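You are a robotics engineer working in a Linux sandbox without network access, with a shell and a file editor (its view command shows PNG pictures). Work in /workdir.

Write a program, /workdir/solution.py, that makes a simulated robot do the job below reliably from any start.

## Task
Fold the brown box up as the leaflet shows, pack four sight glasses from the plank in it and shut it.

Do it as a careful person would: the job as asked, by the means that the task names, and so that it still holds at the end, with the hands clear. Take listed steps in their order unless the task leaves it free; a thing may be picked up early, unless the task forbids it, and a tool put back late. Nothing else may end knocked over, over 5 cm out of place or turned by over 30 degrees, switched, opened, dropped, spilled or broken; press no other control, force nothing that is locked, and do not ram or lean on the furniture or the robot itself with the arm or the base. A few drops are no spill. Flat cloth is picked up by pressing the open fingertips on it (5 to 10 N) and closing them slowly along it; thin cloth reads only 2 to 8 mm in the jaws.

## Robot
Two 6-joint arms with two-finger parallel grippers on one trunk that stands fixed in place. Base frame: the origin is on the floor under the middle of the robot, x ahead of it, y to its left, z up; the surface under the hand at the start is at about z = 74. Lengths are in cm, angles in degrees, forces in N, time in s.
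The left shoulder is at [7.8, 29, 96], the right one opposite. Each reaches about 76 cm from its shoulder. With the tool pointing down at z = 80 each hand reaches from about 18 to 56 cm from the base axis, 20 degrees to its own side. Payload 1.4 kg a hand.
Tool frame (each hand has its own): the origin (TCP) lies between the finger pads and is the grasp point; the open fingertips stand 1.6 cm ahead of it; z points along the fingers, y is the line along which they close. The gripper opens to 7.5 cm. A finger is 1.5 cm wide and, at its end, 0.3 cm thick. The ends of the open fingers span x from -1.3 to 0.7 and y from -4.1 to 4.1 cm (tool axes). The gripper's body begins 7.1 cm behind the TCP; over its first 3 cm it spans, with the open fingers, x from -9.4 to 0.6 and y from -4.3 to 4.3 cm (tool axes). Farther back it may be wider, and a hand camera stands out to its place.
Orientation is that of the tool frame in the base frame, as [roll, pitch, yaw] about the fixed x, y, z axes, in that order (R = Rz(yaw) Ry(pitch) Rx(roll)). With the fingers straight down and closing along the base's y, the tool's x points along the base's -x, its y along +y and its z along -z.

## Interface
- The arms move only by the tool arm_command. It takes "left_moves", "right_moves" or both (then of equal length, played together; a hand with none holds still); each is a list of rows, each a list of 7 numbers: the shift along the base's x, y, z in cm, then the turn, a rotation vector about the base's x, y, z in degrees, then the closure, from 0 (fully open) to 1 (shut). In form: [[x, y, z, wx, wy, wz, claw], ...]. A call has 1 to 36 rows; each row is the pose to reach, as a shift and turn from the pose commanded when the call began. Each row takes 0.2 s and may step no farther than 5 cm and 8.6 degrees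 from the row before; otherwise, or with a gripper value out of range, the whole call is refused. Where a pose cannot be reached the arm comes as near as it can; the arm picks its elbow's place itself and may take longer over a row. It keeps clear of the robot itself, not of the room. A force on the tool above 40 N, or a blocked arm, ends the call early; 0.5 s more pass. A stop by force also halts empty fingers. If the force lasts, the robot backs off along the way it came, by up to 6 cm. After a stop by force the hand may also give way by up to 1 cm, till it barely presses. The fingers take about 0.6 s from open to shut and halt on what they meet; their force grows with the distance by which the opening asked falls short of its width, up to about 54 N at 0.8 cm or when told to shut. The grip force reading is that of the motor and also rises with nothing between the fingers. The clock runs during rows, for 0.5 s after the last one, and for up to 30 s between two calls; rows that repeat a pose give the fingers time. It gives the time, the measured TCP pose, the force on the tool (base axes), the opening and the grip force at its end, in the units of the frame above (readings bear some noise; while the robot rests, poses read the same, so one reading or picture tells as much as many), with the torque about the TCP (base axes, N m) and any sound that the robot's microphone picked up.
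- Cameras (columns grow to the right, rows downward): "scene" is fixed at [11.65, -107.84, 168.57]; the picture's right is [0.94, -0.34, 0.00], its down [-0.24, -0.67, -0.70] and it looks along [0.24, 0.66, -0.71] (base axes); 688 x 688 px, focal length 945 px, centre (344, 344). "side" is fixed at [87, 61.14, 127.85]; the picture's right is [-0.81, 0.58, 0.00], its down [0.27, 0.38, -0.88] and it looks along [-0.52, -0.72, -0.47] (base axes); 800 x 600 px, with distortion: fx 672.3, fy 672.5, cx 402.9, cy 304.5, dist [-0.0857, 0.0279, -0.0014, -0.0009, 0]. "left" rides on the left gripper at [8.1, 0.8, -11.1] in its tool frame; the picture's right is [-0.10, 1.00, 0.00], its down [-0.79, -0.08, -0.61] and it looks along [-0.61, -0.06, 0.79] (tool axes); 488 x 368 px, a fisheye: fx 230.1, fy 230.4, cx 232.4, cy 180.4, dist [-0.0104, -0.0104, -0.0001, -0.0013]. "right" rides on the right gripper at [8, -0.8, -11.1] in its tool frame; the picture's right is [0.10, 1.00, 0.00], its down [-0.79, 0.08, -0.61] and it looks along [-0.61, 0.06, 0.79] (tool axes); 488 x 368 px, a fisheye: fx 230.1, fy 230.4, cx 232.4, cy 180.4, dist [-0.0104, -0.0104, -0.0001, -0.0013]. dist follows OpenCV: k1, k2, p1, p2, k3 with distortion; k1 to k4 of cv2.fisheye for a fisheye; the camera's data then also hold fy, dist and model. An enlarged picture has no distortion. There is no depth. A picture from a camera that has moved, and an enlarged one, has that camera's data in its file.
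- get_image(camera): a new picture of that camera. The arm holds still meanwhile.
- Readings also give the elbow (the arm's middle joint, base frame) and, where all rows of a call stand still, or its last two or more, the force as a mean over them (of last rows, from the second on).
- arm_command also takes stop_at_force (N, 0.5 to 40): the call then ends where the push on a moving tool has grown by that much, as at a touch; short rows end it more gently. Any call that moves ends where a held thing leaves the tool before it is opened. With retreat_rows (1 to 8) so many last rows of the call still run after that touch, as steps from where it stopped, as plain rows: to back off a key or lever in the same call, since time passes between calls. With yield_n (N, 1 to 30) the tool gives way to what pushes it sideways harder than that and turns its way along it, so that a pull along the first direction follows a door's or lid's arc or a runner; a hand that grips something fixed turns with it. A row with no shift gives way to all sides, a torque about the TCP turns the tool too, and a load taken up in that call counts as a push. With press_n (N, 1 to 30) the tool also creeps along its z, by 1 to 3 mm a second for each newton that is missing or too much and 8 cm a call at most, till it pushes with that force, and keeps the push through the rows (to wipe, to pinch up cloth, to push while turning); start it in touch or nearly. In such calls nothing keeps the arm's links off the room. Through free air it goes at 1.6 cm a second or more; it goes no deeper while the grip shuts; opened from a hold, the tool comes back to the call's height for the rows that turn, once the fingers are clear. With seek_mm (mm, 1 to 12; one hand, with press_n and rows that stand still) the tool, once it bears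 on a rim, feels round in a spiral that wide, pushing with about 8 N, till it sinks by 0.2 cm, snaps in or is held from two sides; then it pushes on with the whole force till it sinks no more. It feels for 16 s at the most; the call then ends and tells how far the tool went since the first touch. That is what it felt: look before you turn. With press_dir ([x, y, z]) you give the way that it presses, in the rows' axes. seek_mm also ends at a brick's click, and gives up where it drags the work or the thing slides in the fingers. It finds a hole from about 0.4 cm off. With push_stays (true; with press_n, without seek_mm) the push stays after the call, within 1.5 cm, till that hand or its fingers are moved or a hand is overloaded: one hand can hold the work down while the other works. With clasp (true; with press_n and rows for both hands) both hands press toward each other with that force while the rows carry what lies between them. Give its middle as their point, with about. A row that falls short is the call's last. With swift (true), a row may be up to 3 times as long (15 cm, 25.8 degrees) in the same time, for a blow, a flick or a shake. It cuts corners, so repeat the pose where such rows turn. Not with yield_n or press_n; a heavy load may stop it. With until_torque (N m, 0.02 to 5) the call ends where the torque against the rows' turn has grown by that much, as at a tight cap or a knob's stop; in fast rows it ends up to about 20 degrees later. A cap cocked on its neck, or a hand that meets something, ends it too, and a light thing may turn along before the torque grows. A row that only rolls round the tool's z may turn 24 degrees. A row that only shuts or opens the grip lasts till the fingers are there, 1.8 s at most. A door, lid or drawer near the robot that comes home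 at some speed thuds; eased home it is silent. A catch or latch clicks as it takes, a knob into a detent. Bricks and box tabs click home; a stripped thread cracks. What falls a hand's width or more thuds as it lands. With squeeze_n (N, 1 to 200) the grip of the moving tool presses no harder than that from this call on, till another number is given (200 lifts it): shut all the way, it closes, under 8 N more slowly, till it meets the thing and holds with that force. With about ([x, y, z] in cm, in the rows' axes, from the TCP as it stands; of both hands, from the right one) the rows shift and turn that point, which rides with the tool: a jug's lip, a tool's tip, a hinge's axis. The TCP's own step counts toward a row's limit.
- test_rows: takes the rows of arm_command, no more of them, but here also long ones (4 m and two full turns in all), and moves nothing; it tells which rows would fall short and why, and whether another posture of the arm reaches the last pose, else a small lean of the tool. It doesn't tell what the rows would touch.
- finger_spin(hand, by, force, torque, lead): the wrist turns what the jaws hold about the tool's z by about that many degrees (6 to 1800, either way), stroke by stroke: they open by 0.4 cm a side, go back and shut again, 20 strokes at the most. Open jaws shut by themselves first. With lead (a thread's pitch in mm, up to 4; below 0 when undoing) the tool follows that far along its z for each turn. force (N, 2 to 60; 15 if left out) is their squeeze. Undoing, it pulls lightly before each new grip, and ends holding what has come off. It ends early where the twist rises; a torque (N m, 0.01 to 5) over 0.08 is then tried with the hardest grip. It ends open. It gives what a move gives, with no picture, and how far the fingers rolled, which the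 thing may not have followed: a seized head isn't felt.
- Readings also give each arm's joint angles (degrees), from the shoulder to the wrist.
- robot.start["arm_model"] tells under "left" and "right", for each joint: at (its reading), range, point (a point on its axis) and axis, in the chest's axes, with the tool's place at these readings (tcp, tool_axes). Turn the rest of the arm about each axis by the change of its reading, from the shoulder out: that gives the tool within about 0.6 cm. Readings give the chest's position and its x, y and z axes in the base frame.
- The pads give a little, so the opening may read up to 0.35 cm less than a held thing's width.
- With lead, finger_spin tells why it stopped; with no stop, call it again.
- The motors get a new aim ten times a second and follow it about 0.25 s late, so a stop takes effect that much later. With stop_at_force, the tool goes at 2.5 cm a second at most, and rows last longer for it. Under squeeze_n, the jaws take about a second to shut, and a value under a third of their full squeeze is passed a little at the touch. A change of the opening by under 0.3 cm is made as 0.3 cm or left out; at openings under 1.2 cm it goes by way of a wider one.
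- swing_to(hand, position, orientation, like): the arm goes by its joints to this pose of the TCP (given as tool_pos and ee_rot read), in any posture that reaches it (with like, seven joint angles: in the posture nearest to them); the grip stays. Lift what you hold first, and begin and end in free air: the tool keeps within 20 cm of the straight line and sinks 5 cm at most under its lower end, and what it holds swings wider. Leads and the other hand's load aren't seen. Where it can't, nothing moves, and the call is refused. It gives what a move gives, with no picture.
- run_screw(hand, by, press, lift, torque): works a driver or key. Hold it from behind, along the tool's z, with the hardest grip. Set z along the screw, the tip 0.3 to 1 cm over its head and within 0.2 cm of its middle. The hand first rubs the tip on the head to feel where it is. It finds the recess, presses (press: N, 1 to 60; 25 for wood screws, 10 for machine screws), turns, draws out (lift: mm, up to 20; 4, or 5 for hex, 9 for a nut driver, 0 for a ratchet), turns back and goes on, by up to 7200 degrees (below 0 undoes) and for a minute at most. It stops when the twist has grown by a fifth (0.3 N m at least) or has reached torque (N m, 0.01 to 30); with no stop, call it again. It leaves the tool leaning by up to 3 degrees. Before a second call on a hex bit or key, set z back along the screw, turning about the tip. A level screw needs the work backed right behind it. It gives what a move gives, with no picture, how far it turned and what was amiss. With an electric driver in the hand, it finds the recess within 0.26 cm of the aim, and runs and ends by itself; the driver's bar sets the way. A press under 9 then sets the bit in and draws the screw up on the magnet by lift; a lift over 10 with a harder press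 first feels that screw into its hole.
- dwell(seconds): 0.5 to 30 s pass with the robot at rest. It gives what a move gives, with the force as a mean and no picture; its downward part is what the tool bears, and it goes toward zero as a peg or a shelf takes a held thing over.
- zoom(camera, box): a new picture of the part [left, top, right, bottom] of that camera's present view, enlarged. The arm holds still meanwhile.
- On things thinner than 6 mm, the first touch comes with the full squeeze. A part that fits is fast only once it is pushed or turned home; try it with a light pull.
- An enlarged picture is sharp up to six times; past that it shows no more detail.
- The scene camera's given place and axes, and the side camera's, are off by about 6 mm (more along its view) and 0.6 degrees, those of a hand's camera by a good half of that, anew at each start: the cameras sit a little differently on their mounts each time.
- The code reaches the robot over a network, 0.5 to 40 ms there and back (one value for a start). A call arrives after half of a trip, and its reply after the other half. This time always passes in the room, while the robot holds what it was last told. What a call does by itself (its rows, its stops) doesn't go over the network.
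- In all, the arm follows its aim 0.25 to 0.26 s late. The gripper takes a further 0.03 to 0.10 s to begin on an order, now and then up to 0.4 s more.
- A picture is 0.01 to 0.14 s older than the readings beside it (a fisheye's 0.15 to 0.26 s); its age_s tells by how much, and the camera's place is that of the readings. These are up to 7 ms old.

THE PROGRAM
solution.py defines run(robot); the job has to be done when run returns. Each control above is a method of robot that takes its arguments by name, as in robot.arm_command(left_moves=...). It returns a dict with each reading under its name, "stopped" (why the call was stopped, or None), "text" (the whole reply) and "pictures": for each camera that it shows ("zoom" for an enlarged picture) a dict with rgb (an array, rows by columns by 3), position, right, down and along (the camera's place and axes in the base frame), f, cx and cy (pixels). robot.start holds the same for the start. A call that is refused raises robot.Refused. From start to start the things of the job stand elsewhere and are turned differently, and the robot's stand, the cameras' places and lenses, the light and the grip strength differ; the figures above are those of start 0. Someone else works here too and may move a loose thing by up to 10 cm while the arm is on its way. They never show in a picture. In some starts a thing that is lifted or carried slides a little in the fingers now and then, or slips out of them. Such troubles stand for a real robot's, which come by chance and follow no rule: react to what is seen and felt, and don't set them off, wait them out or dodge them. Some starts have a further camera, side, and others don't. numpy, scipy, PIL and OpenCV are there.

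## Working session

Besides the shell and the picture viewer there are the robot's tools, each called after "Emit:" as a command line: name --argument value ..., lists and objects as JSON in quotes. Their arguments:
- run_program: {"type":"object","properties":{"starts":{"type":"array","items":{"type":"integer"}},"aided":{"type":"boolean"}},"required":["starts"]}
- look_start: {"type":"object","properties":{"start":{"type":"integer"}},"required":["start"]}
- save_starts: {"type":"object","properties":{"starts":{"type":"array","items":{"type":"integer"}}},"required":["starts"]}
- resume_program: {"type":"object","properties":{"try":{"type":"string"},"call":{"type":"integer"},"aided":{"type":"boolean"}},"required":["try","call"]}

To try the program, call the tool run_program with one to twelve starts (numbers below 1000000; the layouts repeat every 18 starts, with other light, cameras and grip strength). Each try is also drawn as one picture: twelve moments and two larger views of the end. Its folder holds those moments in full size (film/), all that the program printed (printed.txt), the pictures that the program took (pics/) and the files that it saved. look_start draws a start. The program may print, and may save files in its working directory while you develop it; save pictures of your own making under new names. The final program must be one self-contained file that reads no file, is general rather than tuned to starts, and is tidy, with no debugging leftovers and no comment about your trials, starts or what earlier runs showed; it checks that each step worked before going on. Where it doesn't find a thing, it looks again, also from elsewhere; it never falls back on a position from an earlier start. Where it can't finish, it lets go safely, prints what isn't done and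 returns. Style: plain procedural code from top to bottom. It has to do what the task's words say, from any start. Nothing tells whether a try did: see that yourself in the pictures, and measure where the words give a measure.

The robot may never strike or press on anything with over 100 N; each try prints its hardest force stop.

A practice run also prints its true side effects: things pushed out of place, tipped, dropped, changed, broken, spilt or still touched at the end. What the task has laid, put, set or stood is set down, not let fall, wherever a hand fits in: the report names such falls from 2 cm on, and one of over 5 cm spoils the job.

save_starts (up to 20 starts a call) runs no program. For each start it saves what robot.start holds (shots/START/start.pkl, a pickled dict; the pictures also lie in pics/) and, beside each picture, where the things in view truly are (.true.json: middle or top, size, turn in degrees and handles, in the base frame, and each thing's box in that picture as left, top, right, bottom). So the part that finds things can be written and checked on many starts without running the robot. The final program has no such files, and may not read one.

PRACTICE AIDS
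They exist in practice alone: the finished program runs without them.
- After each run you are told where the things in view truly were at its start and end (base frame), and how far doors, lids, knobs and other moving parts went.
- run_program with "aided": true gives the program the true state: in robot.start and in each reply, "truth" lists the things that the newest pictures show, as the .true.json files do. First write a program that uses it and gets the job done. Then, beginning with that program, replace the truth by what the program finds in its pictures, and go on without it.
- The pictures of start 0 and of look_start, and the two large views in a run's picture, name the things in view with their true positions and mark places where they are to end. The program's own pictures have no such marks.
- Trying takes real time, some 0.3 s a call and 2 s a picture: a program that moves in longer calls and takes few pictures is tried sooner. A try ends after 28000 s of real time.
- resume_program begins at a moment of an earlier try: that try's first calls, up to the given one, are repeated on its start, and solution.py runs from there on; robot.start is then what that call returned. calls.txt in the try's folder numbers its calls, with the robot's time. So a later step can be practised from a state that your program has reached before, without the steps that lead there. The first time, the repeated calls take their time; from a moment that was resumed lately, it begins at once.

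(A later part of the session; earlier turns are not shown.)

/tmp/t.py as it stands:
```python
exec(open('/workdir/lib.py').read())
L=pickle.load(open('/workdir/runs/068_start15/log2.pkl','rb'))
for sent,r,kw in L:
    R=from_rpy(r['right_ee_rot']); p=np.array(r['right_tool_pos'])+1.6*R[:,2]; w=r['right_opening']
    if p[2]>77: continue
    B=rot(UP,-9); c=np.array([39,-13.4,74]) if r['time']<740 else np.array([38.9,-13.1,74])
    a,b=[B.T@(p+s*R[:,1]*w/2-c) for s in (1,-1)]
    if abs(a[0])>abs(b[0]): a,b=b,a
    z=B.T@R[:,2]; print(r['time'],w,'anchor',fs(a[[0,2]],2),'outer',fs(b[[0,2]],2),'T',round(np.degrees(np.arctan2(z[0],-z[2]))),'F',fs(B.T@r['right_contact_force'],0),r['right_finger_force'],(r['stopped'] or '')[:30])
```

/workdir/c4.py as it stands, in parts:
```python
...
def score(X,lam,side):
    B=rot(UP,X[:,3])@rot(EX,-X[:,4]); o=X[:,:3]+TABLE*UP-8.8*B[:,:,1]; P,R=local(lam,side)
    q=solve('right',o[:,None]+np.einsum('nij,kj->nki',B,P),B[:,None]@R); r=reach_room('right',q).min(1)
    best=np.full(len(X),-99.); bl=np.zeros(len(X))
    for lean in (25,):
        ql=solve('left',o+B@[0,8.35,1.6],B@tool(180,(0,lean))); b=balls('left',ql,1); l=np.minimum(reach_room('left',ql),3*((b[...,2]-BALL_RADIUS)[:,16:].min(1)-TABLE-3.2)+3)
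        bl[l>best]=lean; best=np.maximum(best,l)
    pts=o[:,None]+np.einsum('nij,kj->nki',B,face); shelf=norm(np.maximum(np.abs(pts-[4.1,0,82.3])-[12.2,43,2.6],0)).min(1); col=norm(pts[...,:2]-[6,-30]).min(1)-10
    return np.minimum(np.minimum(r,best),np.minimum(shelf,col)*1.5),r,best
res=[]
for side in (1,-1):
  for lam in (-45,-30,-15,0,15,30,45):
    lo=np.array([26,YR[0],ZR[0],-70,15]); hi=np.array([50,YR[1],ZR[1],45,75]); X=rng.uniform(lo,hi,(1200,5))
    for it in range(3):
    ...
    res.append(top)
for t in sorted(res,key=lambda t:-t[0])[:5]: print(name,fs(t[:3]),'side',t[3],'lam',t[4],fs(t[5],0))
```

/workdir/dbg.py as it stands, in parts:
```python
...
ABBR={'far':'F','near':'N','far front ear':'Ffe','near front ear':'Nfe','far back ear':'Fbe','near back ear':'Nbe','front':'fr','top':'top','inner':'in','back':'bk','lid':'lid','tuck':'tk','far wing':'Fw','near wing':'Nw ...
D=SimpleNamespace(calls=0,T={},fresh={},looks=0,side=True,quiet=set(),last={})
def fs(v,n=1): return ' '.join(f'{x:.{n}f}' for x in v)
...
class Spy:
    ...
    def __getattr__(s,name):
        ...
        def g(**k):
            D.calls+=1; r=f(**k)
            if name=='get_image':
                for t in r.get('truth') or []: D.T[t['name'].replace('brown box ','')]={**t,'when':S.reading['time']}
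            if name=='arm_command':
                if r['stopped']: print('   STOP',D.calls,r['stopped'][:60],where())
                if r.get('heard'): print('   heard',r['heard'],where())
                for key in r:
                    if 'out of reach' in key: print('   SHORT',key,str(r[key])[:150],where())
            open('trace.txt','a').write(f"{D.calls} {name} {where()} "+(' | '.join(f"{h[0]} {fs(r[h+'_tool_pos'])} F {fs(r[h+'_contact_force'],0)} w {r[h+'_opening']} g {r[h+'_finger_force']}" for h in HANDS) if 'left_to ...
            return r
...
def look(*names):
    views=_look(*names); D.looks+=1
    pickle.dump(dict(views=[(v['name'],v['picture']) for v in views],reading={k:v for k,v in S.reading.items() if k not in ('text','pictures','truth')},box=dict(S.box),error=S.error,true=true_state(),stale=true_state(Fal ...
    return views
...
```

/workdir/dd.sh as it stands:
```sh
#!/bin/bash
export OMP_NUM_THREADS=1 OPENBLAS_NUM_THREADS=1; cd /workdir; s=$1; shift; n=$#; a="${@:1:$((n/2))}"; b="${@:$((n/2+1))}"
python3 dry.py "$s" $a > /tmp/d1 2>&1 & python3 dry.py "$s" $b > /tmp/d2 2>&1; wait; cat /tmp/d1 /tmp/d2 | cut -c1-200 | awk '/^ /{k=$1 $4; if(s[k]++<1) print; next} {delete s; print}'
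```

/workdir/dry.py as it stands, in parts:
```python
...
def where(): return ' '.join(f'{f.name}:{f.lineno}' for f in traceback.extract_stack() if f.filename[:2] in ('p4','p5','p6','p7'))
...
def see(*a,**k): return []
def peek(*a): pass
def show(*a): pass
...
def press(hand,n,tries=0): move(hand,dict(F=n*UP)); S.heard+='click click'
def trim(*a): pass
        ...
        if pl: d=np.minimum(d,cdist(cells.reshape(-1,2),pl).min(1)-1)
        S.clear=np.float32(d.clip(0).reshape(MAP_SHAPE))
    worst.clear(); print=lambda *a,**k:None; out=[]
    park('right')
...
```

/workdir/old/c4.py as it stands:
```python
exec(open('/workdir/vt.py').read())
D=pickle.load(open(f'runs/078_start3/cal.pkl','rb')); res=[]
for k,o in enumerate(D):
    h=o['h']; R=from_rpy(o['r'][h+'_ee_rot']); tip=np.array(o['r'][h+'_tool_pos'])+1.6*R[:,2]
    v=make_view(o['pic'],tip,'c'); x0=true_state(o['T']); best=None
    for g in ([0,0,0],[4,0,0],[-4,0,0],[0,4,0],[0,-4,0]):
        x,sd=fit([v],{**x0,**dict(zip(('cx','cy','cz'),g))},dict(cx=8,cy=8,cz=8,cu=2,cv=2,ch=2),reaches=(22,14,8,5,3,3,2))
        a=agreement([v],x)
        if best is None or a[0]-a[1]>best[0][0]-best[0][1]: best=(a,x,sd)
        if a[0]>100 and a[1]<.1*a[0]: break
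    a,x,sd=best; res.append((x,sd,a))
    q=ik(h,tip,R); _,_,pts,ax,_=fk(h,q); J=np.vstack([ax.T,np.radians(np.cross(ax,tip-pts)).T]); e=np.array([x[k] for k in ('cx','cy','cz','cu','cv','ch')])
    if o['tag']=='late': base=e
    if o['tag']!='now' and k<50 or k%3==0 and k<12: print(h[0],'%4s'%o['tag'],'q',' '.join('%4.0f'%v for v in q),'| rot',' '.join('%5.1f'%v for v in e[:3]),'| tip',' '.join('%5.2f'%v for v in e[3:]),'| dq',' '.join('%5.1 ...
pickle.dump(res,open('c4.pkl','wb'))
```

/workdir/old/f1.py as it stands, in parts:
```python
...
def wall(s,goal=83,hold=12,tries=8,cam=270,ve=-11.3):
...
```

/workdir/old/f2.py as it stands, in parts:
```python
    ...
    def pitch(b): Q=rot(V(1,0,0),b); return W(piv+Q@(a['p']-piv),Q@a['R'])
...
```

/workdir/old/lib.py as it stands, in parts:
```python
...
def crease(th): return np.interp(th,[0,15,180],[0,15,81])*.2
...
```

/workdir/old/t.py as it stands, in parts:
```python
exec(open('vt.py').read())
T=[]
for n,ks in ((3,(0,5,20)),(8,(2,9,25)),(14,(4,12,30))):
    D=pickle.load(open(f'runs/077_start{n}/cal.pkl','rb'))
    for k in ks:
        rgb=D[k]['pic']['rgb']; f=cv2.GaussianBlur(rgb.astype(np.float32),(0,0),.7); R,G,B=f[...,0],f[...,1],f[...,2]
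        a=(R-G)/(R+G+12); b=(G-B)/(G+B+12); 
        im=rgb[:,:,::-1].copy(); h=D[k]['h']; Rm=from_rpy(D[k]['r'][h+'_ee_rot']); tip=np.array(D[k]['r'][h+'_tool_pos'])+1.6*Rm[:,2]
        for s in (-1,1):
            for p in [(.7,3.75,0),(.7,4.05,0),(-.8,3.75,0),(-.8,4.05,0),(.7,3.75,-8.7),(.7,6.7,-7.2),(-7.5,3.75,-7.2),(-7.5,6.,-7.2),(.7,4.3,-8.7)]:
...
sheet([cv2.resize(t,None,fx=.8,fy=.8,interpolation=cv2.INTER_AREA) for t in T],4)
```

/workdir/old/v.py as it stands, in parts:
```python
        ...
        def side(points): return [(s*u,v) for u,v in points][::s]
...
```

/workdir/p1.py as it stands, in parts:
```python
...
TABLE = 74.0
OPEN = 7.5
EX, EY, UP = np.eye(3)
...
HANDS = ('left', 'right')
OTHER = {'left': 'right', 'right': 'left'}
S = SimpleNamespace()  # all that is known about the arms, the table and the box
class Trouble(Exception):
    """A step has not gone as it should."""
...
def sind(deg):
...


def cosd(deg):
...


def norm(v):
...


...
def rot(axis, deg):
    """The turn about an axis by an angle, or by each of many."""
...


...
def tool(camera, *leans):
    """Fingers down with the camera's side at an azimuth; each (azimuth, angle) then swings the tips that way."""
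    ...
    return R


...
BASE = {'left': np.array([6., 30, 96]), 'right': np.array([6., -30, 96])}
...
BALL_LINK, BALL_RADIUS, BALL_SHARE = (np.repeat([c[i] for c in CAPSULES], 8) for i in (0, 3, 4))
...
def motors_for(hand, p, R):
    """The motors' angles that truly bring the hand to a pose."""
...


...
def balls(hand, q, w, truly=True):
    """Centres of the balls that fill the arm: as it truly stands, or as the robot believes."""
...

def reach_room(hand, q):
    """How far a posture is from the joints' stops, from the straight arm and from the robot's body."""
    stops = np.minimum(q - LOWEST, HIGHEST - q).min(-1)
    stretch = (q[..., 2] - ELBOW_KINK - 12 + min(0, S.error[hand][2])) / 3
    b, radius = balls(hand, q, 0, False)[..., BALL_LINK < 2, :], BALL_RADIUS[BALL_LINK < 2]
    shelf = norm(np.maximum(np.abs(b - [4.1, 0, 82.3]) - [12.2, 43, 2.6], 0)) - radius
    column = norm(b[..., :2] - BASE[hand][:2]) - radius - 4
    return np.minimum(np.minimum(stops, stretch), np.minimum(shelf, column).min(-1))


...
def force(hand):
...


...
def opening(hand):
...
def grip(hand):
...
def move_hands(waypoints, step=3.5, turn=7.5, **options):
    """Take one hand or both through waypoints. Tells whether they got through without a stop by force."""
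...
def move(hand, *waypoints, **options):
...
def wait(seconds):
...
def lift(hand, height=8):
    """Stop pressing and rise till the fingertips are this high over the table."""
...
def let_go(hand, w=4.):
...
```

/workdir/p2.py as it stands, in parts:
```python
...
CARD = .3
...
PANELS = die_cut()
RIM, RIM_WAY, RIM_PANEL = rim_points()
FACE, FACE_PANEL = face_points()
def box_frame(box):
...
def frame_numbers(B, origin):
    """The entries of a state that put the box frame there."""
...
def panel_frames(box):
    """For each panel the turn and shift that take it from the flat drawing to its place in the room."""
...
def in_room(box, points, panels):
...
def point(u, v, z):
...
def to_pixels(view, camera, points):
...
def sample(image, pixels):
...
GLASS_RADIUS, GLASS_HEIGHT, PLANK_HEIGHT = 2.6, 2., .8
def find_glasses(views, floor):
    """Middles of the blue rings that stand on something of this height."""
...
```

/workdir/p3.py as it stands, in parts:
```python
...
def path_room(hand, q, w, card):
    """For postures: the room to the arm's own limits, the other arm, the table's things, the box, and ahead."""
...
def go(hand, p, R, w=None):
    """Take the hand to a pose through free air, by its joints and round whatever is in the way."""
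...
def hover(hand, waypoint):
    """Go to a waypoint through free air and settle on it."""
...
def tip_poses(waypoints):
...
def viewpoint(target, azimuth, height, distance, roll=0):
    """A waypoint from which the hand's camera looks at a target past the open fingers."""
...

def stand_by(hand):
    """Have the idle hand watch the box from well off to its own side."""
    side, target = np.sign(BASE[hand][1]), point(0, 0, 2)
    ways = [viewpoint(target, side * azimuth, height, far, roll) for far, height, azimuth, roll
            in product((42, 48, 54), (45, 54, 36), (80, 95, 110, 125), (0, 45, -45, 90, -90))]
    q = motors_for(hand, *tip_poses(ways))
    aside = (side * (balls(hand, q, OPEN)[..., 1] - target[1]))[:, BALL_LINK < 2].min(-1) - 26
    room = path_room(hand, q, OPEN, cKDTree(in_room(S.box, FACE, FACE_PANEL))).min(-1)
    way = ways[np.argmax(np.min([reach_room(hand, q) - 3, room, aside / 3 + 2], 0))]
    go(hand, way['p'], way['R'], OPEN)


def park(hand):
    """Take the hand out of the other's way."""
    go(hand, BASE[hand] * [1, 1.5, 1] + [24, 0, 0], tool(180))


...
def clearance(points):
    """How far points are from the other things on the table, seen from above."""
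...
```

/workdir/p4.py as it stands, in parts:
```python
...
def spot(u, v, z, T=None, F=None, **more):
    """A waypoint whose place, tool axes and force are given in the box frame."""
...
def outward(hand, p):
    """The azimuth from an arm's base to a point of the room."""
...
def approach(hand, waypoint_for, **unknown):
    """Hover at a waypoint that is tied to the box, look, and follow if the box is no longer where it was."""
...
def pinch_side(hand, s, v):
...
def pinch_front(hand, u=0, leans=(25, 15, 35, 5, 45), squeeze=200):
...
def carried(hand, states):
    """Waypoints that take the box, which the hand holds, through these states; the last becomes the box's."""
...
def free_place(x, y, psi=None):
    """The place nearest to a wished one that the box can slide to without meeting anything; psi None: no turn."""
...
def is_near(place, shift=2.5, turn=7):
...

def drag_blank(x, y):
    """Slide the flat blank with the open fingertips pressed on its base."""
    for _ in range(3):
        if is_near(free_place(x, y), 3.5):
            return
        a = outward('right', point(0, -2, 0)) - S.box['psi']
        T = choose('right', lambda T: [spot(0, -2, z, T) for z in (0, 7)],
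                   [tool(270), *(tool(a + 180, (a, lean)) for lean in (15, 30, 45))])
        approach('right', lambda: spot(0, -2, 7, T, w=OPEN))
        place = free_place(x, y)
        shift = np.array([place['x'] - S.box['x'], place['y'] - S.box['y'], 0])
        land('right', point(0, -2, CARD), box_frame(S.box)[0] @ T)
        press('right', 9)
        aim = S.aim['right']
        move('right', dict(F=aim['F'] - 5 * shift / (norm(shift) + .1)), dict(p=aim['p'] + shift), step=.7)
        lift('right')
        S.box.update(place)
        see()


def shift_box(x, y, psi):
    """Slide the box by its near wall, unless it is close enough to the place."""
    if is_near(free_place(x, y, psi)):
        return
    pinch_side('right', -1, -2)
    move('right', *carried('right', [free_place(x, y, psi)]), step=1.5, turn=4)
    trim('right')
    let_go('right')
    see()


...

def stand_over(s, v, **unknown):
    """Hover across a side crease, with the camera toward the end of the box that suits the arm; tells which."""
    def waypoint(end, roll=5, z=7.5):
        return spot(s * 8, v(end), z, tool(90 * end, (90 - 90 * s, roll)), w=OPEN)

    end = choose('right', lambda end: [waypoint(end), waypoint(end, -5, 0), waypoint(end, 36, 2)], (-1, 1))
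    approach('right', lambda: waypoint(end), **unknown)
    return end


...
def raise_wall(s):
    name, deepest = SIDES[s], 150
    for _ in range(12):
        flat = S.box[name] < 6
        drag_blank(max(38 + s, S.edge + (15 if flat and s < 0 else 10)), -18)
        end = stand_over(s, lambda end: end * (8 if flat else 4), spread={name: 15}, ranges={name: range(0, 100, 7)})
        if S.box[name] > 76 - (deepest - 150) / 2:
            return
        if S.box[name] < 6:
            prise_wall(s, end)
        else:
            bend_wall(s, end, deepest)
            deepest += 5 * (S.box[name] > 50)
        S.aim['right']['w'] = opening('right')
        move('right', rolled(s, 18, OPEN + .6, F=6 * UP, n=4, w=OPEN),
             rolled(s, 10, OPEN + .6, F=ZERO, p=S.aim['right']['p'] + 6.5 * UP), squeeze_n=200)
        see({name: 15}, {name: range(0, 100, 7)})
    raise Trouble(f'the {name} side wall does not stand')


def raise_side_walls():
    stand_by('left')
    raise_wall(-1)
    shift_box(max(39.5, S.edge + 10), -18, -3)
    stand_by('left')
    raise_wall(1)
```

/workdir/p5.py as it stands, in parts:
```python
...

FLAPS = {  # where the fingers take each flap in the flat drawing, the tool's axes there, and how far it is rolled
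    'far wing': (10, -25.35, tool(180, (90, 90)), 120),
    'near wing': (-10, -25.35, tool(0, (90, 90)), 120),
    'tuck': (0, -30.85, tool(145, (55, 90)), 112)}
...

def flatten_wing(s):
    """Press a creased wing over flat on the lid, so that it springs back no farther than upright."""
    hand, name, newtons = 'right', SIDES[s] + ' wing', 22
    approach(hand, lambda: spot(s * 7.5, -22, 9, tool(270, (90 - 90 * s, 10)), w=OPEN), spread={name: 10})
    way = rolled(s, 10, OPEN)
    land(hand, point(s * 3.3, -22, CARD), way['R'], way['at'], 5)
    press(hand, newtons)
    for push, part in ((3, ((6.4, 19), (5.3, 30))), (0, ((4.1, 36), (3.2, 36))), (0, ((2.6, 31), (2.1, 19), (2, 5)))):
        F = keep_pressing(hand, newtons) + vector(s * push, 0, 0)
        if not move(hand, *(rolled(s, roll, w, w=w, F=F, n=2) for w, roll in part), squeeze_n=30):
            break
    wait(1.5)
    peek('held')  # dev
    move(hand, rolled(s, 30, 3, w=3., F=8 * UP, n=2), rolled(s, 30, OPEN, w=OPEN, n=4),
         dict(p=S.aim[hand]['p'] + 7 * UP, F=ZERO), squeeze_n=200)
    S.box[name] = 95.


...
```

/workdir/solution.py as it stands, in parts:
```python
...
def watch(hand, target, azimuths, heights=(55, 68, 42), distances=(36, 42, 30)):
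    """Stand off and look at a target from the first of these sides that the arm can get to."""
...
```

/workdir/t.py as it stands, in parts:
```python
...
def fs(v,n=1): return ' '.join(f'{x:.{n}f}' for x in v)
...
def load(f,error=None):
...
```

```bash
cd /workdir && python3 - <<'EOF'
s=open('c4.py').read()
s=s.replace("    return np.minimum(np.minimum(r,best),np.minimum(shelf,col)*1.5),r,best","    low=pts[...,2]<TABLE+3.6; cl=np.minimum(np.where(low,YM-pts[...,1],9).min(1),(XM-pts[...,0]).min(1))\n    return np.minimum(np.minimum(r,best),np.minimum(np.minimum(shelf,col)*1.5,(cl-.5)*5)),r,best")
s=s.replace("res=[]","XM,YM=eval(sys.argv[5]); res=[]").replace("for side in (1,-1):\n  for lam in (-45,-30,-15,0,15,30,45):","for side in (1,-1):\n  for lam in {('far',1):(0,-15),('near',1):(-25,-40),('near',-1):(-15,0,15),('tuck',1):(-30,-45)}.get((name,side),()):")
s=s.replace("[:5]: print(name,","[:2]: print(XM,YM,name,").replace("hi=np.array([50,","hi=np.array([54,")
open('c4.py','w').write(s)
EOF
export OMP_NUM_THREADS=1 OPENBLAS_NUM_THREADS=1; (for c in "53,2" "54.5,11.6" "64,-5.4"; do for n in far near tuck; do python3 c4.py $n 0 "(0,0)" "(-22,10)" $c; done; done > /tmp/a) & (for c in "60,-0.5" "57,1.6" "65,4.4"; do for n in far near tuck; do python3 c4.py $n 0 "(0,0)" "(-22,10)" $c; done; done > /tmp/b); wait; cat /tmp/a /tmp/b
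```

```text
53 2 far 5.2 5.2 5.2 side 1 lam -15 42 -10 0 -42 48
53 2 far 4.3 4.8 6.9 side 1 lam 0 42 -9 0 -48 44
53 2 near 2.8 2.8 8.8 side 1 lam -40 40 -6 0 -4 24
53 2 near 2.0 2.0 12.8 side 1 lam -25 43 -6 0 -12 28
53 2 tuck 8.9 8.9 11.0 side 1 lam -45 42 -10 0 -6 29
53 2 tuck 6.5 7.1 7.7 side 1 lam -30 42 -7 0 -9 43
54.5 11.6 far 10.2 12.2 10.9 side 1 lam 0 42 1 0 -27 36
54.5 11.6 far 7.8 7.8 7.8 side 1 lam -15 43 -3 0 -33 43
54.5 11.6 near 8.1 9.7 8.5 side -1 lam 0 41 -0 0 -70 37
54.5 11.6 near 6.4 6.4 7.0 side -1 lam -15 43 -0 0 -54 44
54.5 11.6 tuck 10.9 10.9 11.6 side 1 lam -30 43 -1 0 -4 33
54.5 11.6 tuck 9.6 9.6 11.7 side 1 lam -45 43 -10 0 -6 27
64 -5.4 far 3.3 3.5 3.3 side 1 lam -15 42 -17 0 -46 51
64 -5.4 far -1.7 -1.7 3.8 side 1 lam 0 45 -15 0 -42 47
64 -5.4 near 4.8 5.2 4.8 side 1 lam -25 49 -15 0 -24 30
64 -5.4 near 3.3 3.3 7.9 side 1 lam -40 46 -17 0 -24 25
64 -5.4 tuck 13.1 15.1 13.1 side 1 lam -45 48 -15 0 -8 30
64 -5.4 tuck 9.5 9.8 9.6 side 1 lam -30 49 -16 0 -22 39
60 -0.5 far 5.8 7.9 5.8 side 1 lam -15 47 -11 0 -39 47
60 -0.5 far 4.7 5.0 4.7 side 1 lam 0 47 -11 0 -41 49
60 -0.5 near 4.4 4.4 9.8 side 1 lam -25 49 -13 0 -21 24
60 -0.5 near 3.7 3.7 14.2 side 1 lam -40 49 -9 0 -16 24
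60 -0.5 tuck 13.3 13.6 13.3 side 1 lam -45 45 -10 0 -4 29
60 -0.5 tuck 10.3 10.3 10.5 side 1 lam -30 47 -11 0 -18 37
57 1.6 far 6.0 7.3 6.0 side 1 lam 0 44 -10 0 -47 46
57 1.6 far 5.9 5.9 6.9 side 1 lam -15 45 -10 0 -45 44
57 1.6 near 4.9 4.9 13.5 side 1 lam -25 46 -7 0 -15 28
57 1.6 near 3.8 3.8 14.0 side 1 lam -40 46 -8 0 -13 25
57 1.6 tuck 12.5 12.5 13.0 side 1 lam -45 44 -11 0 -4 31
57 1.6 tuck 9.2 9.2 9.6 side 1 lam -30 45 -8 0 -15 39
65 4.4 far 9.4 11.0 9.4 side 1 lam 0 47 -7 0 -42 39
65 4.4 far 7.7 12.2 7.7 side 1 lam -15 49 -7 0 -37 43
65 4.4 near 8.1 8.1 11.3 side 1 lam -25 53 -7 0 -17 29
65 4.4 near 4.3 4.3 11.5 side 1 lam -40 53 -5 0 -15 23
65 4.4 tuck 14.2 14.2 14.3 side 1 lam -45 50 -6 0 1 23
65 4.4 tuck 13.8 14.6 13.8 side 1 lam -30 52 -7 0 -12 27
```

```bash
cd /workdir && python3 - <<'EOF'
s=open('p3.py').read()
s=s.replace(".min(-1) - 26",".min(-1) - 24").replace("[reach_room(hand, q) - 3, room, aside / 3 + 2]","[reach_room(hand, q) / 2 - 1, room, aside / 3 + 2]")
open('p3.py','w').write(s)
s=open('p4.py').read()
s=s.replace("def stand_over(s, v, **unknown)","def stand_over(s, v, mirrored=False, **unknown)").replace("spot(s * 8, v(end), z,","spot(s * 8, v * -end if mirrored else v, z,").replace("waypoint(end, 36, 2)], (-1, 1))","waypoint(end, 36, 2)], (-1, 1), 6)")
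s=s.replace("stand_over(s, lambda end: end * (8 if flat else 4), spread","stand_over(s, -11 if flat else -3, True, spread")
s=s.replace('''        return
    pinch_side('right', -1, -2)''','''        return
    stand_by('left')
    pinch_side('right', -1, -2)''')
open('p4.py','w').write(s)
s=open('p5.py').read()
a=s.index("FLAPS = {"); b=s.index("def flatten_wing")
s=s[:a]+'''FLAPS = {  # where the fingertips take a flap in the flat drawing, how far it is rolled, the tool's camera and heading
    'far wing': (10, -25.35, 120, ((180, 90), (165, 75))),
    'near wing': (-10, -25.35, 120, ((0, 90), (345, 75), (155, 65), (140, 50))),
    'tuck': (0, -30.85, 112, ((145, 55), (135, 45)))}
PROPPED = dict(x=1, y=1, z=.7, psi=3, pitch=3, roll=3, back=3, lid=2)


def propped(stance):
    """The box frame for a stance: the place x, y, z of the front wall's foot, then psi and pitch."""
    B = rot(UP, stance[..., 3]) @ rot(EX, -stance[..., 4])
    return B, stance[..., :3] + TABLE * UP - 8.8 * B[..., 1]


def at_flap(name, T, angle, back=0, **more):
    """A waypoint that takes a flap by its faces, or stands back from that."""
    R, t = panel_frames(dict(S.box, **{name: angle}))[name]
    return dict(p=t + R @ ([*FLAPS[name][:2], CARD / 2] - back * T[:, 2]), R=R @ T, **more)


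def best_stance(name):
    """The stance of the tray in the left hand, and the right tool's turn, that leave most room to roll a flap."""
    (B0, origin0), most = box_frame(S.box), FLAPS[name][2]
    card = (in_room(S.box, RIM[::12], RIM_PANEL[::12]) - origin0) @ B0

    def merit(stances, T):
        B, origin = propped(stances)
        rooms = []
        for hand, waypoints in (('left', [S.aim['left']]), ('right', [at_flap(name, T, *x) for x in (
                (0, 5.5), (0, 0), (most / 2, 0), (.75 * most, 0), (most, 0), (60, 5.5))])):
            p, R = tip_poses(waypoints)
            q = motors_for(hand, origin[:, None] + (p - origin0) @ B0 @ np.swapaxes(B, 1, 2), B[:, None] @ B0.T @ R)
            rooms.append(reach_room(hand, q).min(1))
            if hand == 'left':
                body = balls(hand, q[:, 0], 1)[:, 16:, 2] - BALL_RADIUS[16:]
                rooms.append(3 * (body.min(1) - TABLE - 2.5))
        points = origin[:, None] + card @ np.swapaxes(B, 1, 2)
        beside = np.where(points[..., 2] < TABLE + 4, clearance(points), S.edge + 38 - points[..., 0])
        rooms += [4 * (beside.min(1) - .5), 1.5 * shelf_gap(points).min(1)]
        return np.min(rooms, 0)

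    chance, found = np.random.default_rng(0), []
    for (camera, heading), z in product(FLAPS[name][3], (.3, 5.5)):
        T = tool(camera, (heading, 90))
        low, high = np.array([(34, -20, z, -65, 22), (54, 2 + z, z, 10, 55)])
        stances = chance.uniform(low, high, (500, 5))
        for scatter in (.08, .04, .02):
            best = stances[np.argsort(-merit(stances, T))[:8]]
            stances = np.clip(best + scatter * (high - low) * chance.normal(size=(20, 8, 5)), low, high).reshape(-1, 5)
        room = merit(best[:1], T)[0]
        found.append((min(room, 4.5) - z / 4 + room / 50, best[0], T, room))
    print(name, max(found, key=lambda f: f[0])[3].round(1), max(found, key=lambda f: f[0])[1].round(0), max(found, key=lambda f: f[0])[2][:, 0].round(1))  # dev
    return max(found, key=lambda f: f[0])[1:3]


def take_stance(stance):
    """Move the tray in the left hand to a stance, with the lid well off the table on the way."""
    now = np.array([*point(0, 8.8, -0) - TABLE * UP, S.box['psi'], S.box['pitch']])
    up, over = now.copy(), stance.copy()
    up[2] = over[2] = max(now[2], stance[2], .6)
    up[4], over[4] = max(now[4], 22), max(stance[4], 22)
    move('left', *carried('left', [frame_numbers(*propped(x)) for x in (up, over, stance)]), step=2.5, turn=6)
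    trim('left')


def crease_flap(name):
    """Take a flap of the raised lid by its faces and roll it about its crease."""
    hand, most = 'right', FLAPS[name][2]
    stance, T = best_stance(name)
    take_stance(stance)
    watch(hand, at_flap(name, T, 0)['p'], range(180, 300, 20), (35, 50, 20), (22, 28))
    see(PROPPED, cameras=(*HANDS, 'scene'))
    hover(hand, at_flap(name, T, 0, 5.5, w=7.))
    move(hand, at_flap(name, T, 0), step=1.5)
    trim(hand)
    move(hand, dict(w=0., n=7), squeeze_n=25)
    show(name, hand)  # dev
    move(hand, *(at_flap(name, T, angle) for angle in np.linspace(0, most, 9)[1:]), turn=6)
    peek('rolled')  # dev
    move(hand, *(at_flap(name, T, angle) for angle in (97, 79, 61)))
    move(hand, dict(w=2.5, n=3), at_flap(name, T, 61, 5.5))
    S.box[name] = 56.
    park(hand)


def crease_lid():
    """The left hand props the tray on its front edge, lid up, where the right hand can roll the lid's flaps."""
    place = free_place(max(38, S.edge + 11), -12, -8)
    pinch_front('left')
    park('right')
    for name in FLAPS:
        crease_flap(name)
    foot = [place['x'], place['y'], 0] + 8.8 * rot(UP, place['psi'])[:, 1]
    take_stance(np.array([*foot, place['psi'], 0]))
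    let_go('left')
    S.box.update(z=0., pitch=0., roll=0., back=0., lid=0.)
    stand_by('left')


'''+s[b:]
s=s.replace("approach(hand, lambda: spot(s * 7.5, -22, 9, tool(270, (90 - 90 * s, 10)), w=OPEN), spread={name: 10})","stand_over(s, -22, spread={name: 10})")
open('p5.py','w').write(s)
s=open('p1.py').read()
s=s.replace('''def reach_room(hand, q):''','''def shelf_gap(points):
    """How far points are from the shelf that carries the arms."""
    return norm(np.maximum(np.abs(points - [4.1, 0, 82.3]) - [12.2, 43, 2.6], 0))


def reach_room(hand, q):''').replace("shelf = norm(np.maximum(np.abs(b - [4.1, 0, 82.3]) - [12.2, 43, 2.6], 0)) - radius","shelf = shelf_gap(b) - radius")
open('p1.py','w').write(s)
s=open('p3.py').read()
a=s.index("def stand_by("); b=s.index("def park(")
s=s[:a]+'''def watch(hand, target, azimuths, heights, distances, aside=-np.inf):
    """Look at a target from the first of these places that suits the arm, the hand keeping to its own side."""
    ways = [viewpoint(target, azimuth, height, distance, roll) for distance, height, azimuth, roll
            in product(distances, heights, azimuths, (0, 45, -45, 90, -90))]
    q = motors_for(hand, *tip_poses(ways))
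    off = (np.sign(BASE[hand][1]) * (balls(hand, q, OPEN)[..., 1] - target[1]))[:, BALL_LINK < 2].min(-1)
    room = path_room(hand, q, OPEN, cKDTree(in_room(S.box, FACE, FACE_PANEL))).min(-1)
    way = ways[np.argmax(np.min([reach_room(hand, q) / 2 - 1, room, (off - aside) / 3 + 2], 0))]
    go(hand, way['p'], way['R'], OPEN)


def stand_by(hand):
    """Have the idle hand watch the box from well off."""
    azimuths = np.sign(BASE[hand][1]) * np.array([80, 95, 110, 125])
    watch(hand, point(0, 0, 2), azimuths, (45, 54, 36), (42, 48, 54), 24)


'''+s[b:]
open('p3.py','w').write(s)
s=open('dry.py').read()
s=s.replace("print=lambda *a,**k:None; out=[]","out=[]; print=lambda *a,**k:out.extend(a) if a[0] in FLAPS else 0")
s=s.replace("        S.clear=np.float32(d.clip(0)","        d=np.minimum(d,S.edge+39-cells[...,0].ravel())\n        S.clear=np.float32(d.clip(0)")
open('dry.py','w').write(s)
EOF
sed -i 's/cut -c1-200/cut -c1-330/' dd.sh; time ./dd.sh "raise_side_walls();turn_ears_in();fold_front();click_tabs();crease_lid();flatten_wing(-1);flatten_wing(1);bend_back_wall()" 17 9 4 0 5 6 7 16
```

```text
17 edge 29.5 38 -18 -2 | 38 -18 -2 | 38 -18 -2 | 40 -14 -5 | far wing 12.6 [ 48.  -5.   0. -35.  32.] [-1.  0.  0.] near wing 7.2 [50. -1.  0. -8. 25.] [-0.9  0.4 -0. ] tuck 14.5 [52. -1.  0.  3. 22.] [-0.7  0.7 -0. ] 40 -12 -8 | 40 -12 -8 | 40 -12 -8 | 40 -12 -8 |
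9 edge 20.5 36 -21 2 | 38 -21 -3 | 38 -21 -3 | 38 -14 -5 | far wing 8.7 [ 46. -11.   0. -40.  40.] [-1.  0.  0.] near wing 6.7 [ 47.  -6.   0. -13.  26.] [-0.9  0.4 -0. ] tuck 13.5 [45. -9.  0. -2. 27.] [-0.7  0.7 -0. ] 38 -12 -8 | 38 -12 -8 | 38 -12 -8 | 38 -12 -8 |
4 edge 24.5 36 -26 -3 | 36 -26 -3 | 36 -26 -3 | 38 -16 -5 | far wing 20.0 [ 48.   8.   6. -24.  46.] [-1.   0.3  0. ] near wing 5.5 [ 48. -13.   0. -22.  27.] [-0.9  0.4 -0. ] tuck 14.3 [ 49. -11.   0.  -2.  23.] [-0.7  0.7 -0. ] 38 -16 -5 | 38 -16 -5 | 38 -16 -5 | 38 -16 -5 |
      r 0.3 9.0 turn_ears_in:28 q -78 18 118 88 37 -113
      r 0.3 2.1 fold_front:79 q -78 18 118 88 37 -113
      r 1.2 9.0 click_tabs:86 shift_box:119 pinch_side:50 pinch:36 approach:25 q -76 17 119 87 37 -109
0 edge 18.5 36 -19 2 | 36 -19 2 | 36 -19 2 | 38 -14 -5 | far wing 11.1 [ 46.  -9.   0. -42.  36.] [-1.  0.  0.] near wing 6.3 [ 46.  -7.   0. -14.  26.] [-0.9  0.4 -0. ] tuck 12.5 [44. -8.  0. -2. 29.] [-0.7  0.7 -0. ] 38 -12 -8 | 38 -12 -8 | 38 -12 -8 | 38 -12 -8 |
5 edge 15.5 36 -18 -3 | 36 -18 -3 | 36 -18 -3 | 38 -14 -5 | far wing 11.5 [ 42.   2.   0. -24.  35.] [-1.  0.  0.] near wing 7.6 [ 40.  -0.   0. -65.  39.] [ 1. -0.  0.] tuck 10.5 [42. -8.  0. -3. 27.] [-0.7  0.7 -0. ] 38 -12 -8 | 38 -12 -8 | 38 -12 -8 | 38 -12 -8 |
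      r -0.6 9.0 raise_side_walls:224 raise_wall:211 prise_wall:153 q 51 18 143 18 -5 7
6 edge 21.5 36 -18 -3 | 36 -18 -3 | 36 -18 -3 | 38 -14 -5 | far wing 12.6 [ 47.  -3.   0. -33.  32.] [-1.  0.  0.] near wing 7.6 [ 40.  -1.   0. -65.  39.] [ 1. -0.  0.] tuck 13.9 [45.  2.  0.  1. 25.] [-0.8  0.6 -0. ] 38 -12 -8 | 38 -12 -8 | 38 -12 -8 | 38 -12 -8 |
      r 0.6 9.0 raise_side_walls:224 raise_wall:211 prise_wall:153 q 35 13 151 11 -0 -93
7 edge 14.0 36 -19 2 | 38 -19 -3 | 38 -19 -3 | 38 -14 -5 | far wing 7.7 [ 42.  -9.   0. -43.  41.] [-1.  0.  0.] near wing 5.3 [40. -2.  0. -5. 27.] [-0.9  0.4 -0. ] tuck 9.3 [41. -5.  0. -4. 33.] [-0.8  0.6 -0. ] 38 -12 -8 | 38 -12 -8 | 38 -12 -8 | 38 -12 -8 |
      r -0.6 9.0 raise_side_walls:224 raise_wall:211 prise_wall:153 q 23 5 162 10 -4 37
16 edge 23.0 36 -25 -3 | 36 -25 -3 | 36 -25 -3 | 38 -16 0 | far wing 19.4 [ 47.   7.   6. -26.  48.] [-1.   0.3  0. ] near wing 5.5 [ 50.  -9.   0. -16.  26.] [-0.9  0.4 -0. ] tuck 14.1 [ 48. -13.   0.  -5.  24.] [-0.7  0.7 -0. ] 38 -16 0 | 38 -16 0 | 38 -16 0 | 38 -16 0 |
      r 0.9 9.0 turn_ears_in:28 q -77 16 121 87 37 -114
      r 0.9 2.1 fold_front:79 q -77 16 121 87 37 -114
      l 1.2 9.0 click_tabs:88 pinch_front:54 pinch:37 q -60 44 95 23 28 56
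      l 1.2 3.6 click_tabs:96 q -60 44 95 23 28 56
      l 1.2 3.6 click_tabs:97 q -60 44 95 23 28 56
      l 1.2 9.0 click_tabs:103 q -60 44 95 23 28 56
real	1m13.299s
user	1m59.170s
sys	0m20.032s
```

```bash
cd /workdir && cat > c5.py <<'EOF'
exec(open('t.py').read())
for y in (-26,-18,-12):
  for hand in HANDS:
    target=np.array([37,y,76.]); ch=list(product((30,36,42,48),(30,40,50,60),np.sign(BASE[hand][1])*np.arange(40,170,15),(0,45,-45,90,-90)))
    ways=[viewpoint(target,a,h,d,r) for d,h,a,r in ch]; q=motors_for(hand,*tip_poses(ways)); b=balls(hand,q,OPEN)
    off=(np.sign(BASE[hand][1])*(b[...,1]-y))[:,BALL_LINK<2].min(-1); rr=reach_room(hand,q); z=(b[...,2]-BALL_RADIUS).min(-1)-79; x=58-(b[...,0]+BALL_RADIUS).max(-1)
    for k in np.argsort(-np.min([np.minimum(rr,9)*3,off,z*10,x*10],0))[:3]: print(y,hand,ch[k],fs([rr[k],off[k],z[k],x[k]]),fs(q[k],0))
EOF
python3 c5.py | sed 's/np.float64//'
```

```text
-26 left (48, 30, (115.0), 90) 13.0 27.5 10.4 19.6 -23 -1 143 -8 -46 61
-26 left (48, 30, (100.0), 90) 18.8 28.3 10.4 5.9 -16 24 107 28 -59 30
-26 left (48, 30, (85.0), -45) 17.9 26.4 12.9 15.5 -33 -2 122 22 -38 -89
-26 right (36, 40, (-130.0), -90) 8.5 14.7 7.9 20.3 -51 32 98 79 44 29
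-26 right (36, 30, (-145.0), -90) 5.9 14.5 4.4 29.6 -67 30 119 69 52 38
-26 right (36, 30, (-100.0), 90) 4.8 16.2 4.4 24.6 -66 35 113 82 40 -112
-18 left (48, 30, (115.0), 90) 10.5 27.5 10.4 18.1 -6 -3 142 14 -57 39
-18 left (48, 30, (100.0), 90) 18.5 28.3 10.4 5.1 -4 26 103 51 -61 7
-18 left (48, 30, (85.0), -45) 12.1 26.4 12.9 15.5 -18 -8 125 35 -46 -106
-18 right (42, 40, (-130.0), -90) 6.5 18.3 11.8 23.2 -50 18 109 81 45 27
-18 right (42, 30, (-130.0), -45) 7.0 17.0 11.7 25.8 -51 8 117 81 47 72
-18 right (36, 30, (-130.0), -90) 7.1 16.8 4.4 22.5 -49 31 116 68 54 33
-12 left (48, 30, (100.0), 90) 17.6 28.3 10.4 5.3 6 31 96 69 -59 -12
-12 left (48, 30, (100.0), 45) 17.8 26.2 12.9 8.1 -3 14 101 63 -52 -36
-12 left (48, 30, (85.0), 0) 17.6 26.0 12.9 7.3 -8 15 91 70 -48 -86
-12 right (42, 30, (-130.0), -90) 6.7 20.8 7.4 25.8 -51 21 124 73 52 37
-12 right (42, 30, (-115.0), -45) 7.0 19.7 11.7 18.0 -34 16 106 81 48 69
-12 right (42, 40, (-130.0), -90) 6.2 18.3 11.8 23.2 -41 7 122 72 48 16
```

```bash
cd /workdir && python3 - <<'EOF'
s=open('p3.py').read()
a=s.index("    azimuths = np.sign(BASE"); b=s.index("def park(")
s=s[:a]+'''    if hand == 'left':
        watch(hand, point(0, 0, 2), (95, 110, 125), (45, 36), (42, 48), 24)
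    else:
        watch(hand, point(0, 0, 2), (245, 230, 215), (45, 37, 30), (42, 36), 14)


'''+s[b:]
open('p3.py','w').write(s)
s=open('p4.py').read()
s=s.replace('''        drag_blank(max(38 + s, S.edge + (15 if flat and s < 0 else 10)), -18)
''','''        if flat and s < 0:
            drag_blank(max(27, S.edge + 2.5) + 13 * cosd(S.box['psi']) + 11.3 * abs(sind(S.box['psi'])), -18, 2)
        else:
            drag_blank(max(38 + s, S.edge + 10), -18, 3.5)
''').replace("def drag_blank(x, y):","def drag_blank(x, y, near):").replace("if is_near(free_place(x, y), 3.5):","if is_near(free_place(x, y), near):")
open('p4.py','w').write(s)
s=open('p5.py').read()
s=s.replace("min(room, 4.5) - z / 4 + room / 50","min(room, 4.5) - z / 2.5 + room / 50")
open('p5.py','w').write(s)
EOF
cat > p6.py <<'EOF'


# -------------------------------------------------------------------------------------------------------- packing

PLACES = np.array([(3.3, -3.4), (-3.3, -3.4), (3.3, 3.1), (-3.3, 3.1)])
GRASP_HEIGHT = .55  # of the fingertips over what a glass stands on


def in_box_frame(points):
    B, origin = box_frame(S.box)
    return (np.reshape(points, (-1, 3)) - origin) @ B


def survey_glasses():
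    """Where the glasses stand that are in the box, and where the others do."""
    watch('left', point(0, 6, 2), (110, 125, 140, 95), (65, 55), (36, 42))
    views = see(dict(back=5), cameras=(*HANDS, 'scene'))
    inside = [g for g in find_glasses(views, CARD) if np.abs(in_box_frame(g)[0, :2]).max() < 7]
    outside = [g for g in find_glasses(views, PLANK_HEIGHT) if np.abs(in_box_frame(g)[0, :2]).max() > 9.5]
    print('glasses', in_box_frame(inside)[:, :2].round(1).tolist(), np.round(outside, 1).tolist())  # dev
    return inside, outside


def at_glass(hand, foot, lean, height=0, **more):
    """A waypoint at which the hand holds a glass that stands at this foot, or above that."""
    a = outward(hand, foot)
    return dict(p=foot + (GRASP_HEIGHT + height) * UP, R=tool(a + 180, (a, lean)), **more)


def way_of_carrying(foot, goal):
    """The hand and the lean of its fingers that suit both a glass and its place in the box."""
    card = in_room(S.box, FACE, FACE_PANEL)
    card = cKDTree(card[card[:, 2] > TABLE + 1])
    options = list(product(range(8, 56, 4), HANDS))

    def room(lean, hand):
        q = motors_for(hand, *tip_poses([at_glass(hand, p, lean, height) for p in (foot, goal) for height in (0, 8)]))
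        gap = (card.query(balls(hand, q, 6))[0] - BALL_RADIUS).min()
        return min(reach_room(hand, q).min(), 4 * gap, 3) - lean / 100

    print([f'{h[0]}{l}:{room(l,h):.1f}' for l, h in sorted(options, key=lambda o: -room(*o))[:1]], end=' ')  # dev
    return max(options, key=lambda option: room(*option))


def glass_near(hand, foot):
    """The foot of the glass that the hand's camera sees nearest to a place, if there is one close by."""
    view, = look(hand)
    around = rot(UP, np.arange(0, 360, 20))[:, :, 0] * (GLASS_RADIUS + .6)
    for floor in (PLANK_HEIGHT, CARD, 0):
        found = [g - GLASS_HEIGHT / 2 * UP for g in find_glasses([view], floor) if norm(g - foot) < 4]
        for g in found:
            packed = np.abs(in_box_frame(g)[0, :2]).max() < 8
            on_table = sample(view['table'], to_pixels(view, view['camera'], g + around)).mean() > .35
            if floor == (CARD if packed else 0 if on_table else PLANK_HEIGHT):
                return g
    return None


def holds_glass(hand):
    return 4.4 < opening(hand) < 5.8 and grip(hand) > 8


def carry_glass(foot, place):
    """Take one glass to a place in the box; gives up quietly if the glass is gone or gets lost."""
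    lean, hand = way_of_carrying(foot, point(*place, CARD))
    stand_by(OTHER[hand])
    for _ in range(3):
        hover(hand, at_glass(hand, foot, lean, 7, w=OPEN))
        expected, foot = foot, glass_near(hand, foot)
        if foot is None:
            return
        if norm(foot - expected) < 1.5:
            break
    glass_truth(foot)  # dev
    move(hand, at_glass(hand, foot, lean, 3))
    trim(hand)
    move(hand, at_glass(hand, foot, lean), step=1.5)
    trim(hand, 1)
    move(hand, dict(w=0., n=7), squeeze_n=25)
    show('glass', hand)  # dev
    if holds_glass(hand):
        move(hand, at_glass(hand, foot, lean, 7))
    if holds_glass(hand):
        hover(hand, at_glass(hand, point(*place, CARD), lean, 7))
    if holds_glass(hand):
        move(hand, at_glass(hand, point(*place, CARD), lean, 2.5))
        trim(hand)
        move(hand, at_glass(hand, point(*place, CARD), lean), step=.8)
        show('set', hand)  # dev
    let_go(hand, 6.2)


def pack_glasses():
    for _ in range(12):
        inside, outside = survey_glasses()
        packed = in_box_frame(inside)[:, :2]
        if len(packed) >= 4:
            return
        free = [place for place in PLACES if (norm(packed - place) > 2 * GLASS_RADIUS + .3).all()]
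        if free and outside:
            carry_glass(min(outside, key=lambda g: norm(g - BASE['left'])) - GLASS_HEIGHT / 2 * UP, free[0])
    raise Trouble('the four glasses are not all in the box')


# ------------------------------------------------------------------------------------------------ shutting the lid

def on_lid(angle, distance, T):
    """A waypoint on the outer face of the lid, at this angle to the upright back wall."""
    return spot(0, -8.68 + distance * sind(angle) - .25 * cosd(angle),
                4.5 + distance * cosd(angle) + .25 * sind(angle), T)


def shut_lid():
    stop, guide = tool(180, (270, 50)), tool(180, (270, 30))
    stand_by('right')
    approach('left', lambda: spot(0, 12, 8, stop, w=0.), spread=dict(back=5))
    move('left', spot(0, 11, 3.6))
    trim('left')
    move('left', spot(0, 9, 3.6), step=1)
    trim('left')
    hover('right', spot(0, -35, 10, tool(150, (60, 55)), w=0.))
    move('right', spot(0, -33, 2.2))
    trim('right')
    move('right', spot(0, -27.5, 2.2), spot(0, -27, 6), spot(0, -23, 10), spot(0, -15, 9), step=1.5)
    peek('55')  # dev
    move('right', spot(0, -11, 7.5, tool(165, (75, 45))), spot(0, -9, 7.5), step=1)
    trim('right', 1)
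    peek('up'), show('', 'right')  # dev
    for angle, distance in ((20, 4), (40, 5.5), (55, 7.5), (68, 9.5), (76, 10)):
        move('right', on_lid(angle, distance, tool(165, (75, 45 - angle / 4))), step=.7)
        trim('right', 1)
        peek(f'L{angle}'), show('', 'right')  # dev
        if norm(force('right')) > 14:
            raise Trouble('the lid jams')
    move('left', spot(0, 12, 4), spot(0, 11.5, 7.5, guide))
    trim('left')
    move('left', spot(0, 9.5, 7.4), spot(0, 8.5, 6.5), spot(0, 7.3, 6.1), step=.5)
    trim('left', 1)
    peek('guided'), show('', 'left')  # dev
    T = tool(165, (75, 26))
    move_hands({'left': [spot(0, 7.3, 5.3, n=4), spot(0, 7.7, 5.1, n=3)],
                'right': [dict(on_lid(80, 10.2, T), n=4), dict(on_lid(84, 10.4, T), n=3)]})
    peek('entered'), show('', 'left'), show('', 'right')  # dev
    move('left', spot(0, 11, 6), spot(0, 13, 8), step=1)
    move('right', on_lid(90, 11.6, T), step=.4)
    press('right', 12, 2)
    peek('pressed'), show('', 'right')  # dev
    wait(10)
    lift('right', 14)
    S.box.update({name: 90. for name in PANELS if name != 'base'})
    for hand in HANDS:
        stand_by(hand)
    see()
EOF
cat >> dbg.py <<'EOF'
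def glass_truth(foot):
    g=[np.array(t['centre']) for t in D.glasses]
    if g: e=foot+UP-min(g,key=lambda x:norm(x-foot)); print('glass error',fs(e,2),end=' ')
EOF
python3 - <<'EOF'
s=open('/workdir/dbg.py').read()
s=s.replace("                for t in r.get('truth') or []: D.T","                D.glasses=[t for t in r.get('truth') or [] if t['name']=='sight glass']\n                for t in r.get('truth') or []: D.T").replace("D=SimpleNamespace(","D=SimpleNamespace(glasses=[],")
s=s.replace("T=D.T,where","T=D.T,glasses=D.glasses,where")
open('/workdir/dbg.py','w').write(s)
EOF
cat > dry_extra.py <<'EOF'
def glass_truth(*a): pass
def glass_near(hand,foot): return foot
def holds_glass(h): return True
def dry_pack():
    G={tuple(t['centre']) for f in glob.glob(f'shots/{n}/pics/*.true.json') for t in json.load(open(f))['things'] if t['name']=='sight glass'}
    for g,place in zip(sorted(map(np.array,G),key=lambda g:norm(g-BASE['left'])),PLACES):
        watch('left', point(0, 6, 2), (110, 125, 140, 95), (65, 55), (36, 42)); carry_glass(g-UP,place)
def skip():
    S.box.update({name: 90. for name in PANELS if 'ear' in name or name in ('far','near','front','top','inner')}); S.box.update(free_place(max(38,S.edge+11),-12,-8)); S.box.update({'far wing':95,'near wing':95,'tuck':55,'back':24}); stand_by('left'); stand_by('right')
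EOF
sed -i "s/if a\[0\] in FLAPS else 0/if type(a[0])==list or a[0] in FLAPS else 0/" dry.py; time ./dd.sh "skip();dry_pack();shut_lid()" 17 9 4 0 5 6 7 16 1 2 14 13
```

```text
17 edge 29.5 40 -12 -8 | ['r8:2.9'] TROUBLE there is no free way for the right hand ['dry_pack:7', 'carry_glass:68', 'hover:46', 'go:36']
9 edge 20.5 38 -12 -8 | ['r8:2.9'] TROUBLE there is no free way for the right hand ['dry_pack:7', 'carry_glass:68', 'hover:46', 'go:36']
4 edge 24.5 38 -16 -3 | ['r8:2.9'] ['r8:2.9'] ['r12:2.9'] ['l28:2.7'] 38 -16 -3 | 38 -16 -3 |
0 edge 18.5 38 -12 -8 | ['r44:2.6'] TROUBLE there is no free way for the right hand ['dry_pack:7', 'carry_glass:68', 'hover:46', 'go:36']
5 edge 15.5 38 -12 -8 | ['r8:1.5'] TROUBLE there is no free way for the right hand ['dry_pack:7', 'carry_glass:68', 'hover:46', 'go:36']
6 edge 21.5 38 -12 -8 | ['r16:2.8'] TROUBLE there is no free way for the right hand ['dry_pack:7', 'carry_glass:68', 'hover:46', 'go:36']
7 edge 14.0 38 -12 -8 | ['r8:0.2'] ['r8:2.9'] TROUBLE there is no free way for the right hand ['dry_pack:7', 'carry_glass:68', 'hover:46', 'go:36']
      r 0.3 4.7 carry_glass:77 q 67 43 94 35 0 -0
      r 0.3 4.7 carry_glass:79 q 67 43 94 35 0 -0
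16 edge 23.0 38 -16 2 | ['r8:2.9'] ['r8:2.9'] ['r12:2.9'] ['l24:2.8'] 38 -16 2 | 38 -16 2 |
      r 8.2 0.4 carry_glass:75 q 50 36 98 37 -0 0
      r 6.8 0.7 carry_glass:77 q 50 40 100 32 -0 0
      r 8.0 0.3 carry_glass:82 q 36 58 50 60 -0 0
      r 0.3 9.0 shut_lid:121 q -48 53 65 88 48 30
1 edge 23.5 38 -12 -8 | ['r8:2.9'] TROUBLE there is no free way for the right hand ['dry_pack:7', 'carry_glass:68', 'hover:46', 'go:36']
2 edge 23.0 38 -12 -8 | ['r8:2.9'] TROUBLE there is no free way for the right hand ['dry_pack:7', 'carry_glass:68', 'hover:46', 'go:36']
14 edge 15.0 38 -12 -8 | ['r8:0.2'] TROUBLE there is no free way for the right hand ['dry_pack:7', 'carry_glass:68', 'hover:46', 'go:36']
13 edge 28.5 40 -12 -8 | ['r8:2.9'] ['r12:2.9'] ['l20:2.8'] ['l32:2.7'] 40 -12 -8 | 40 -12 -8 |
real	0m13.355s
user	0m20.919s
sys	0m3.120s
```

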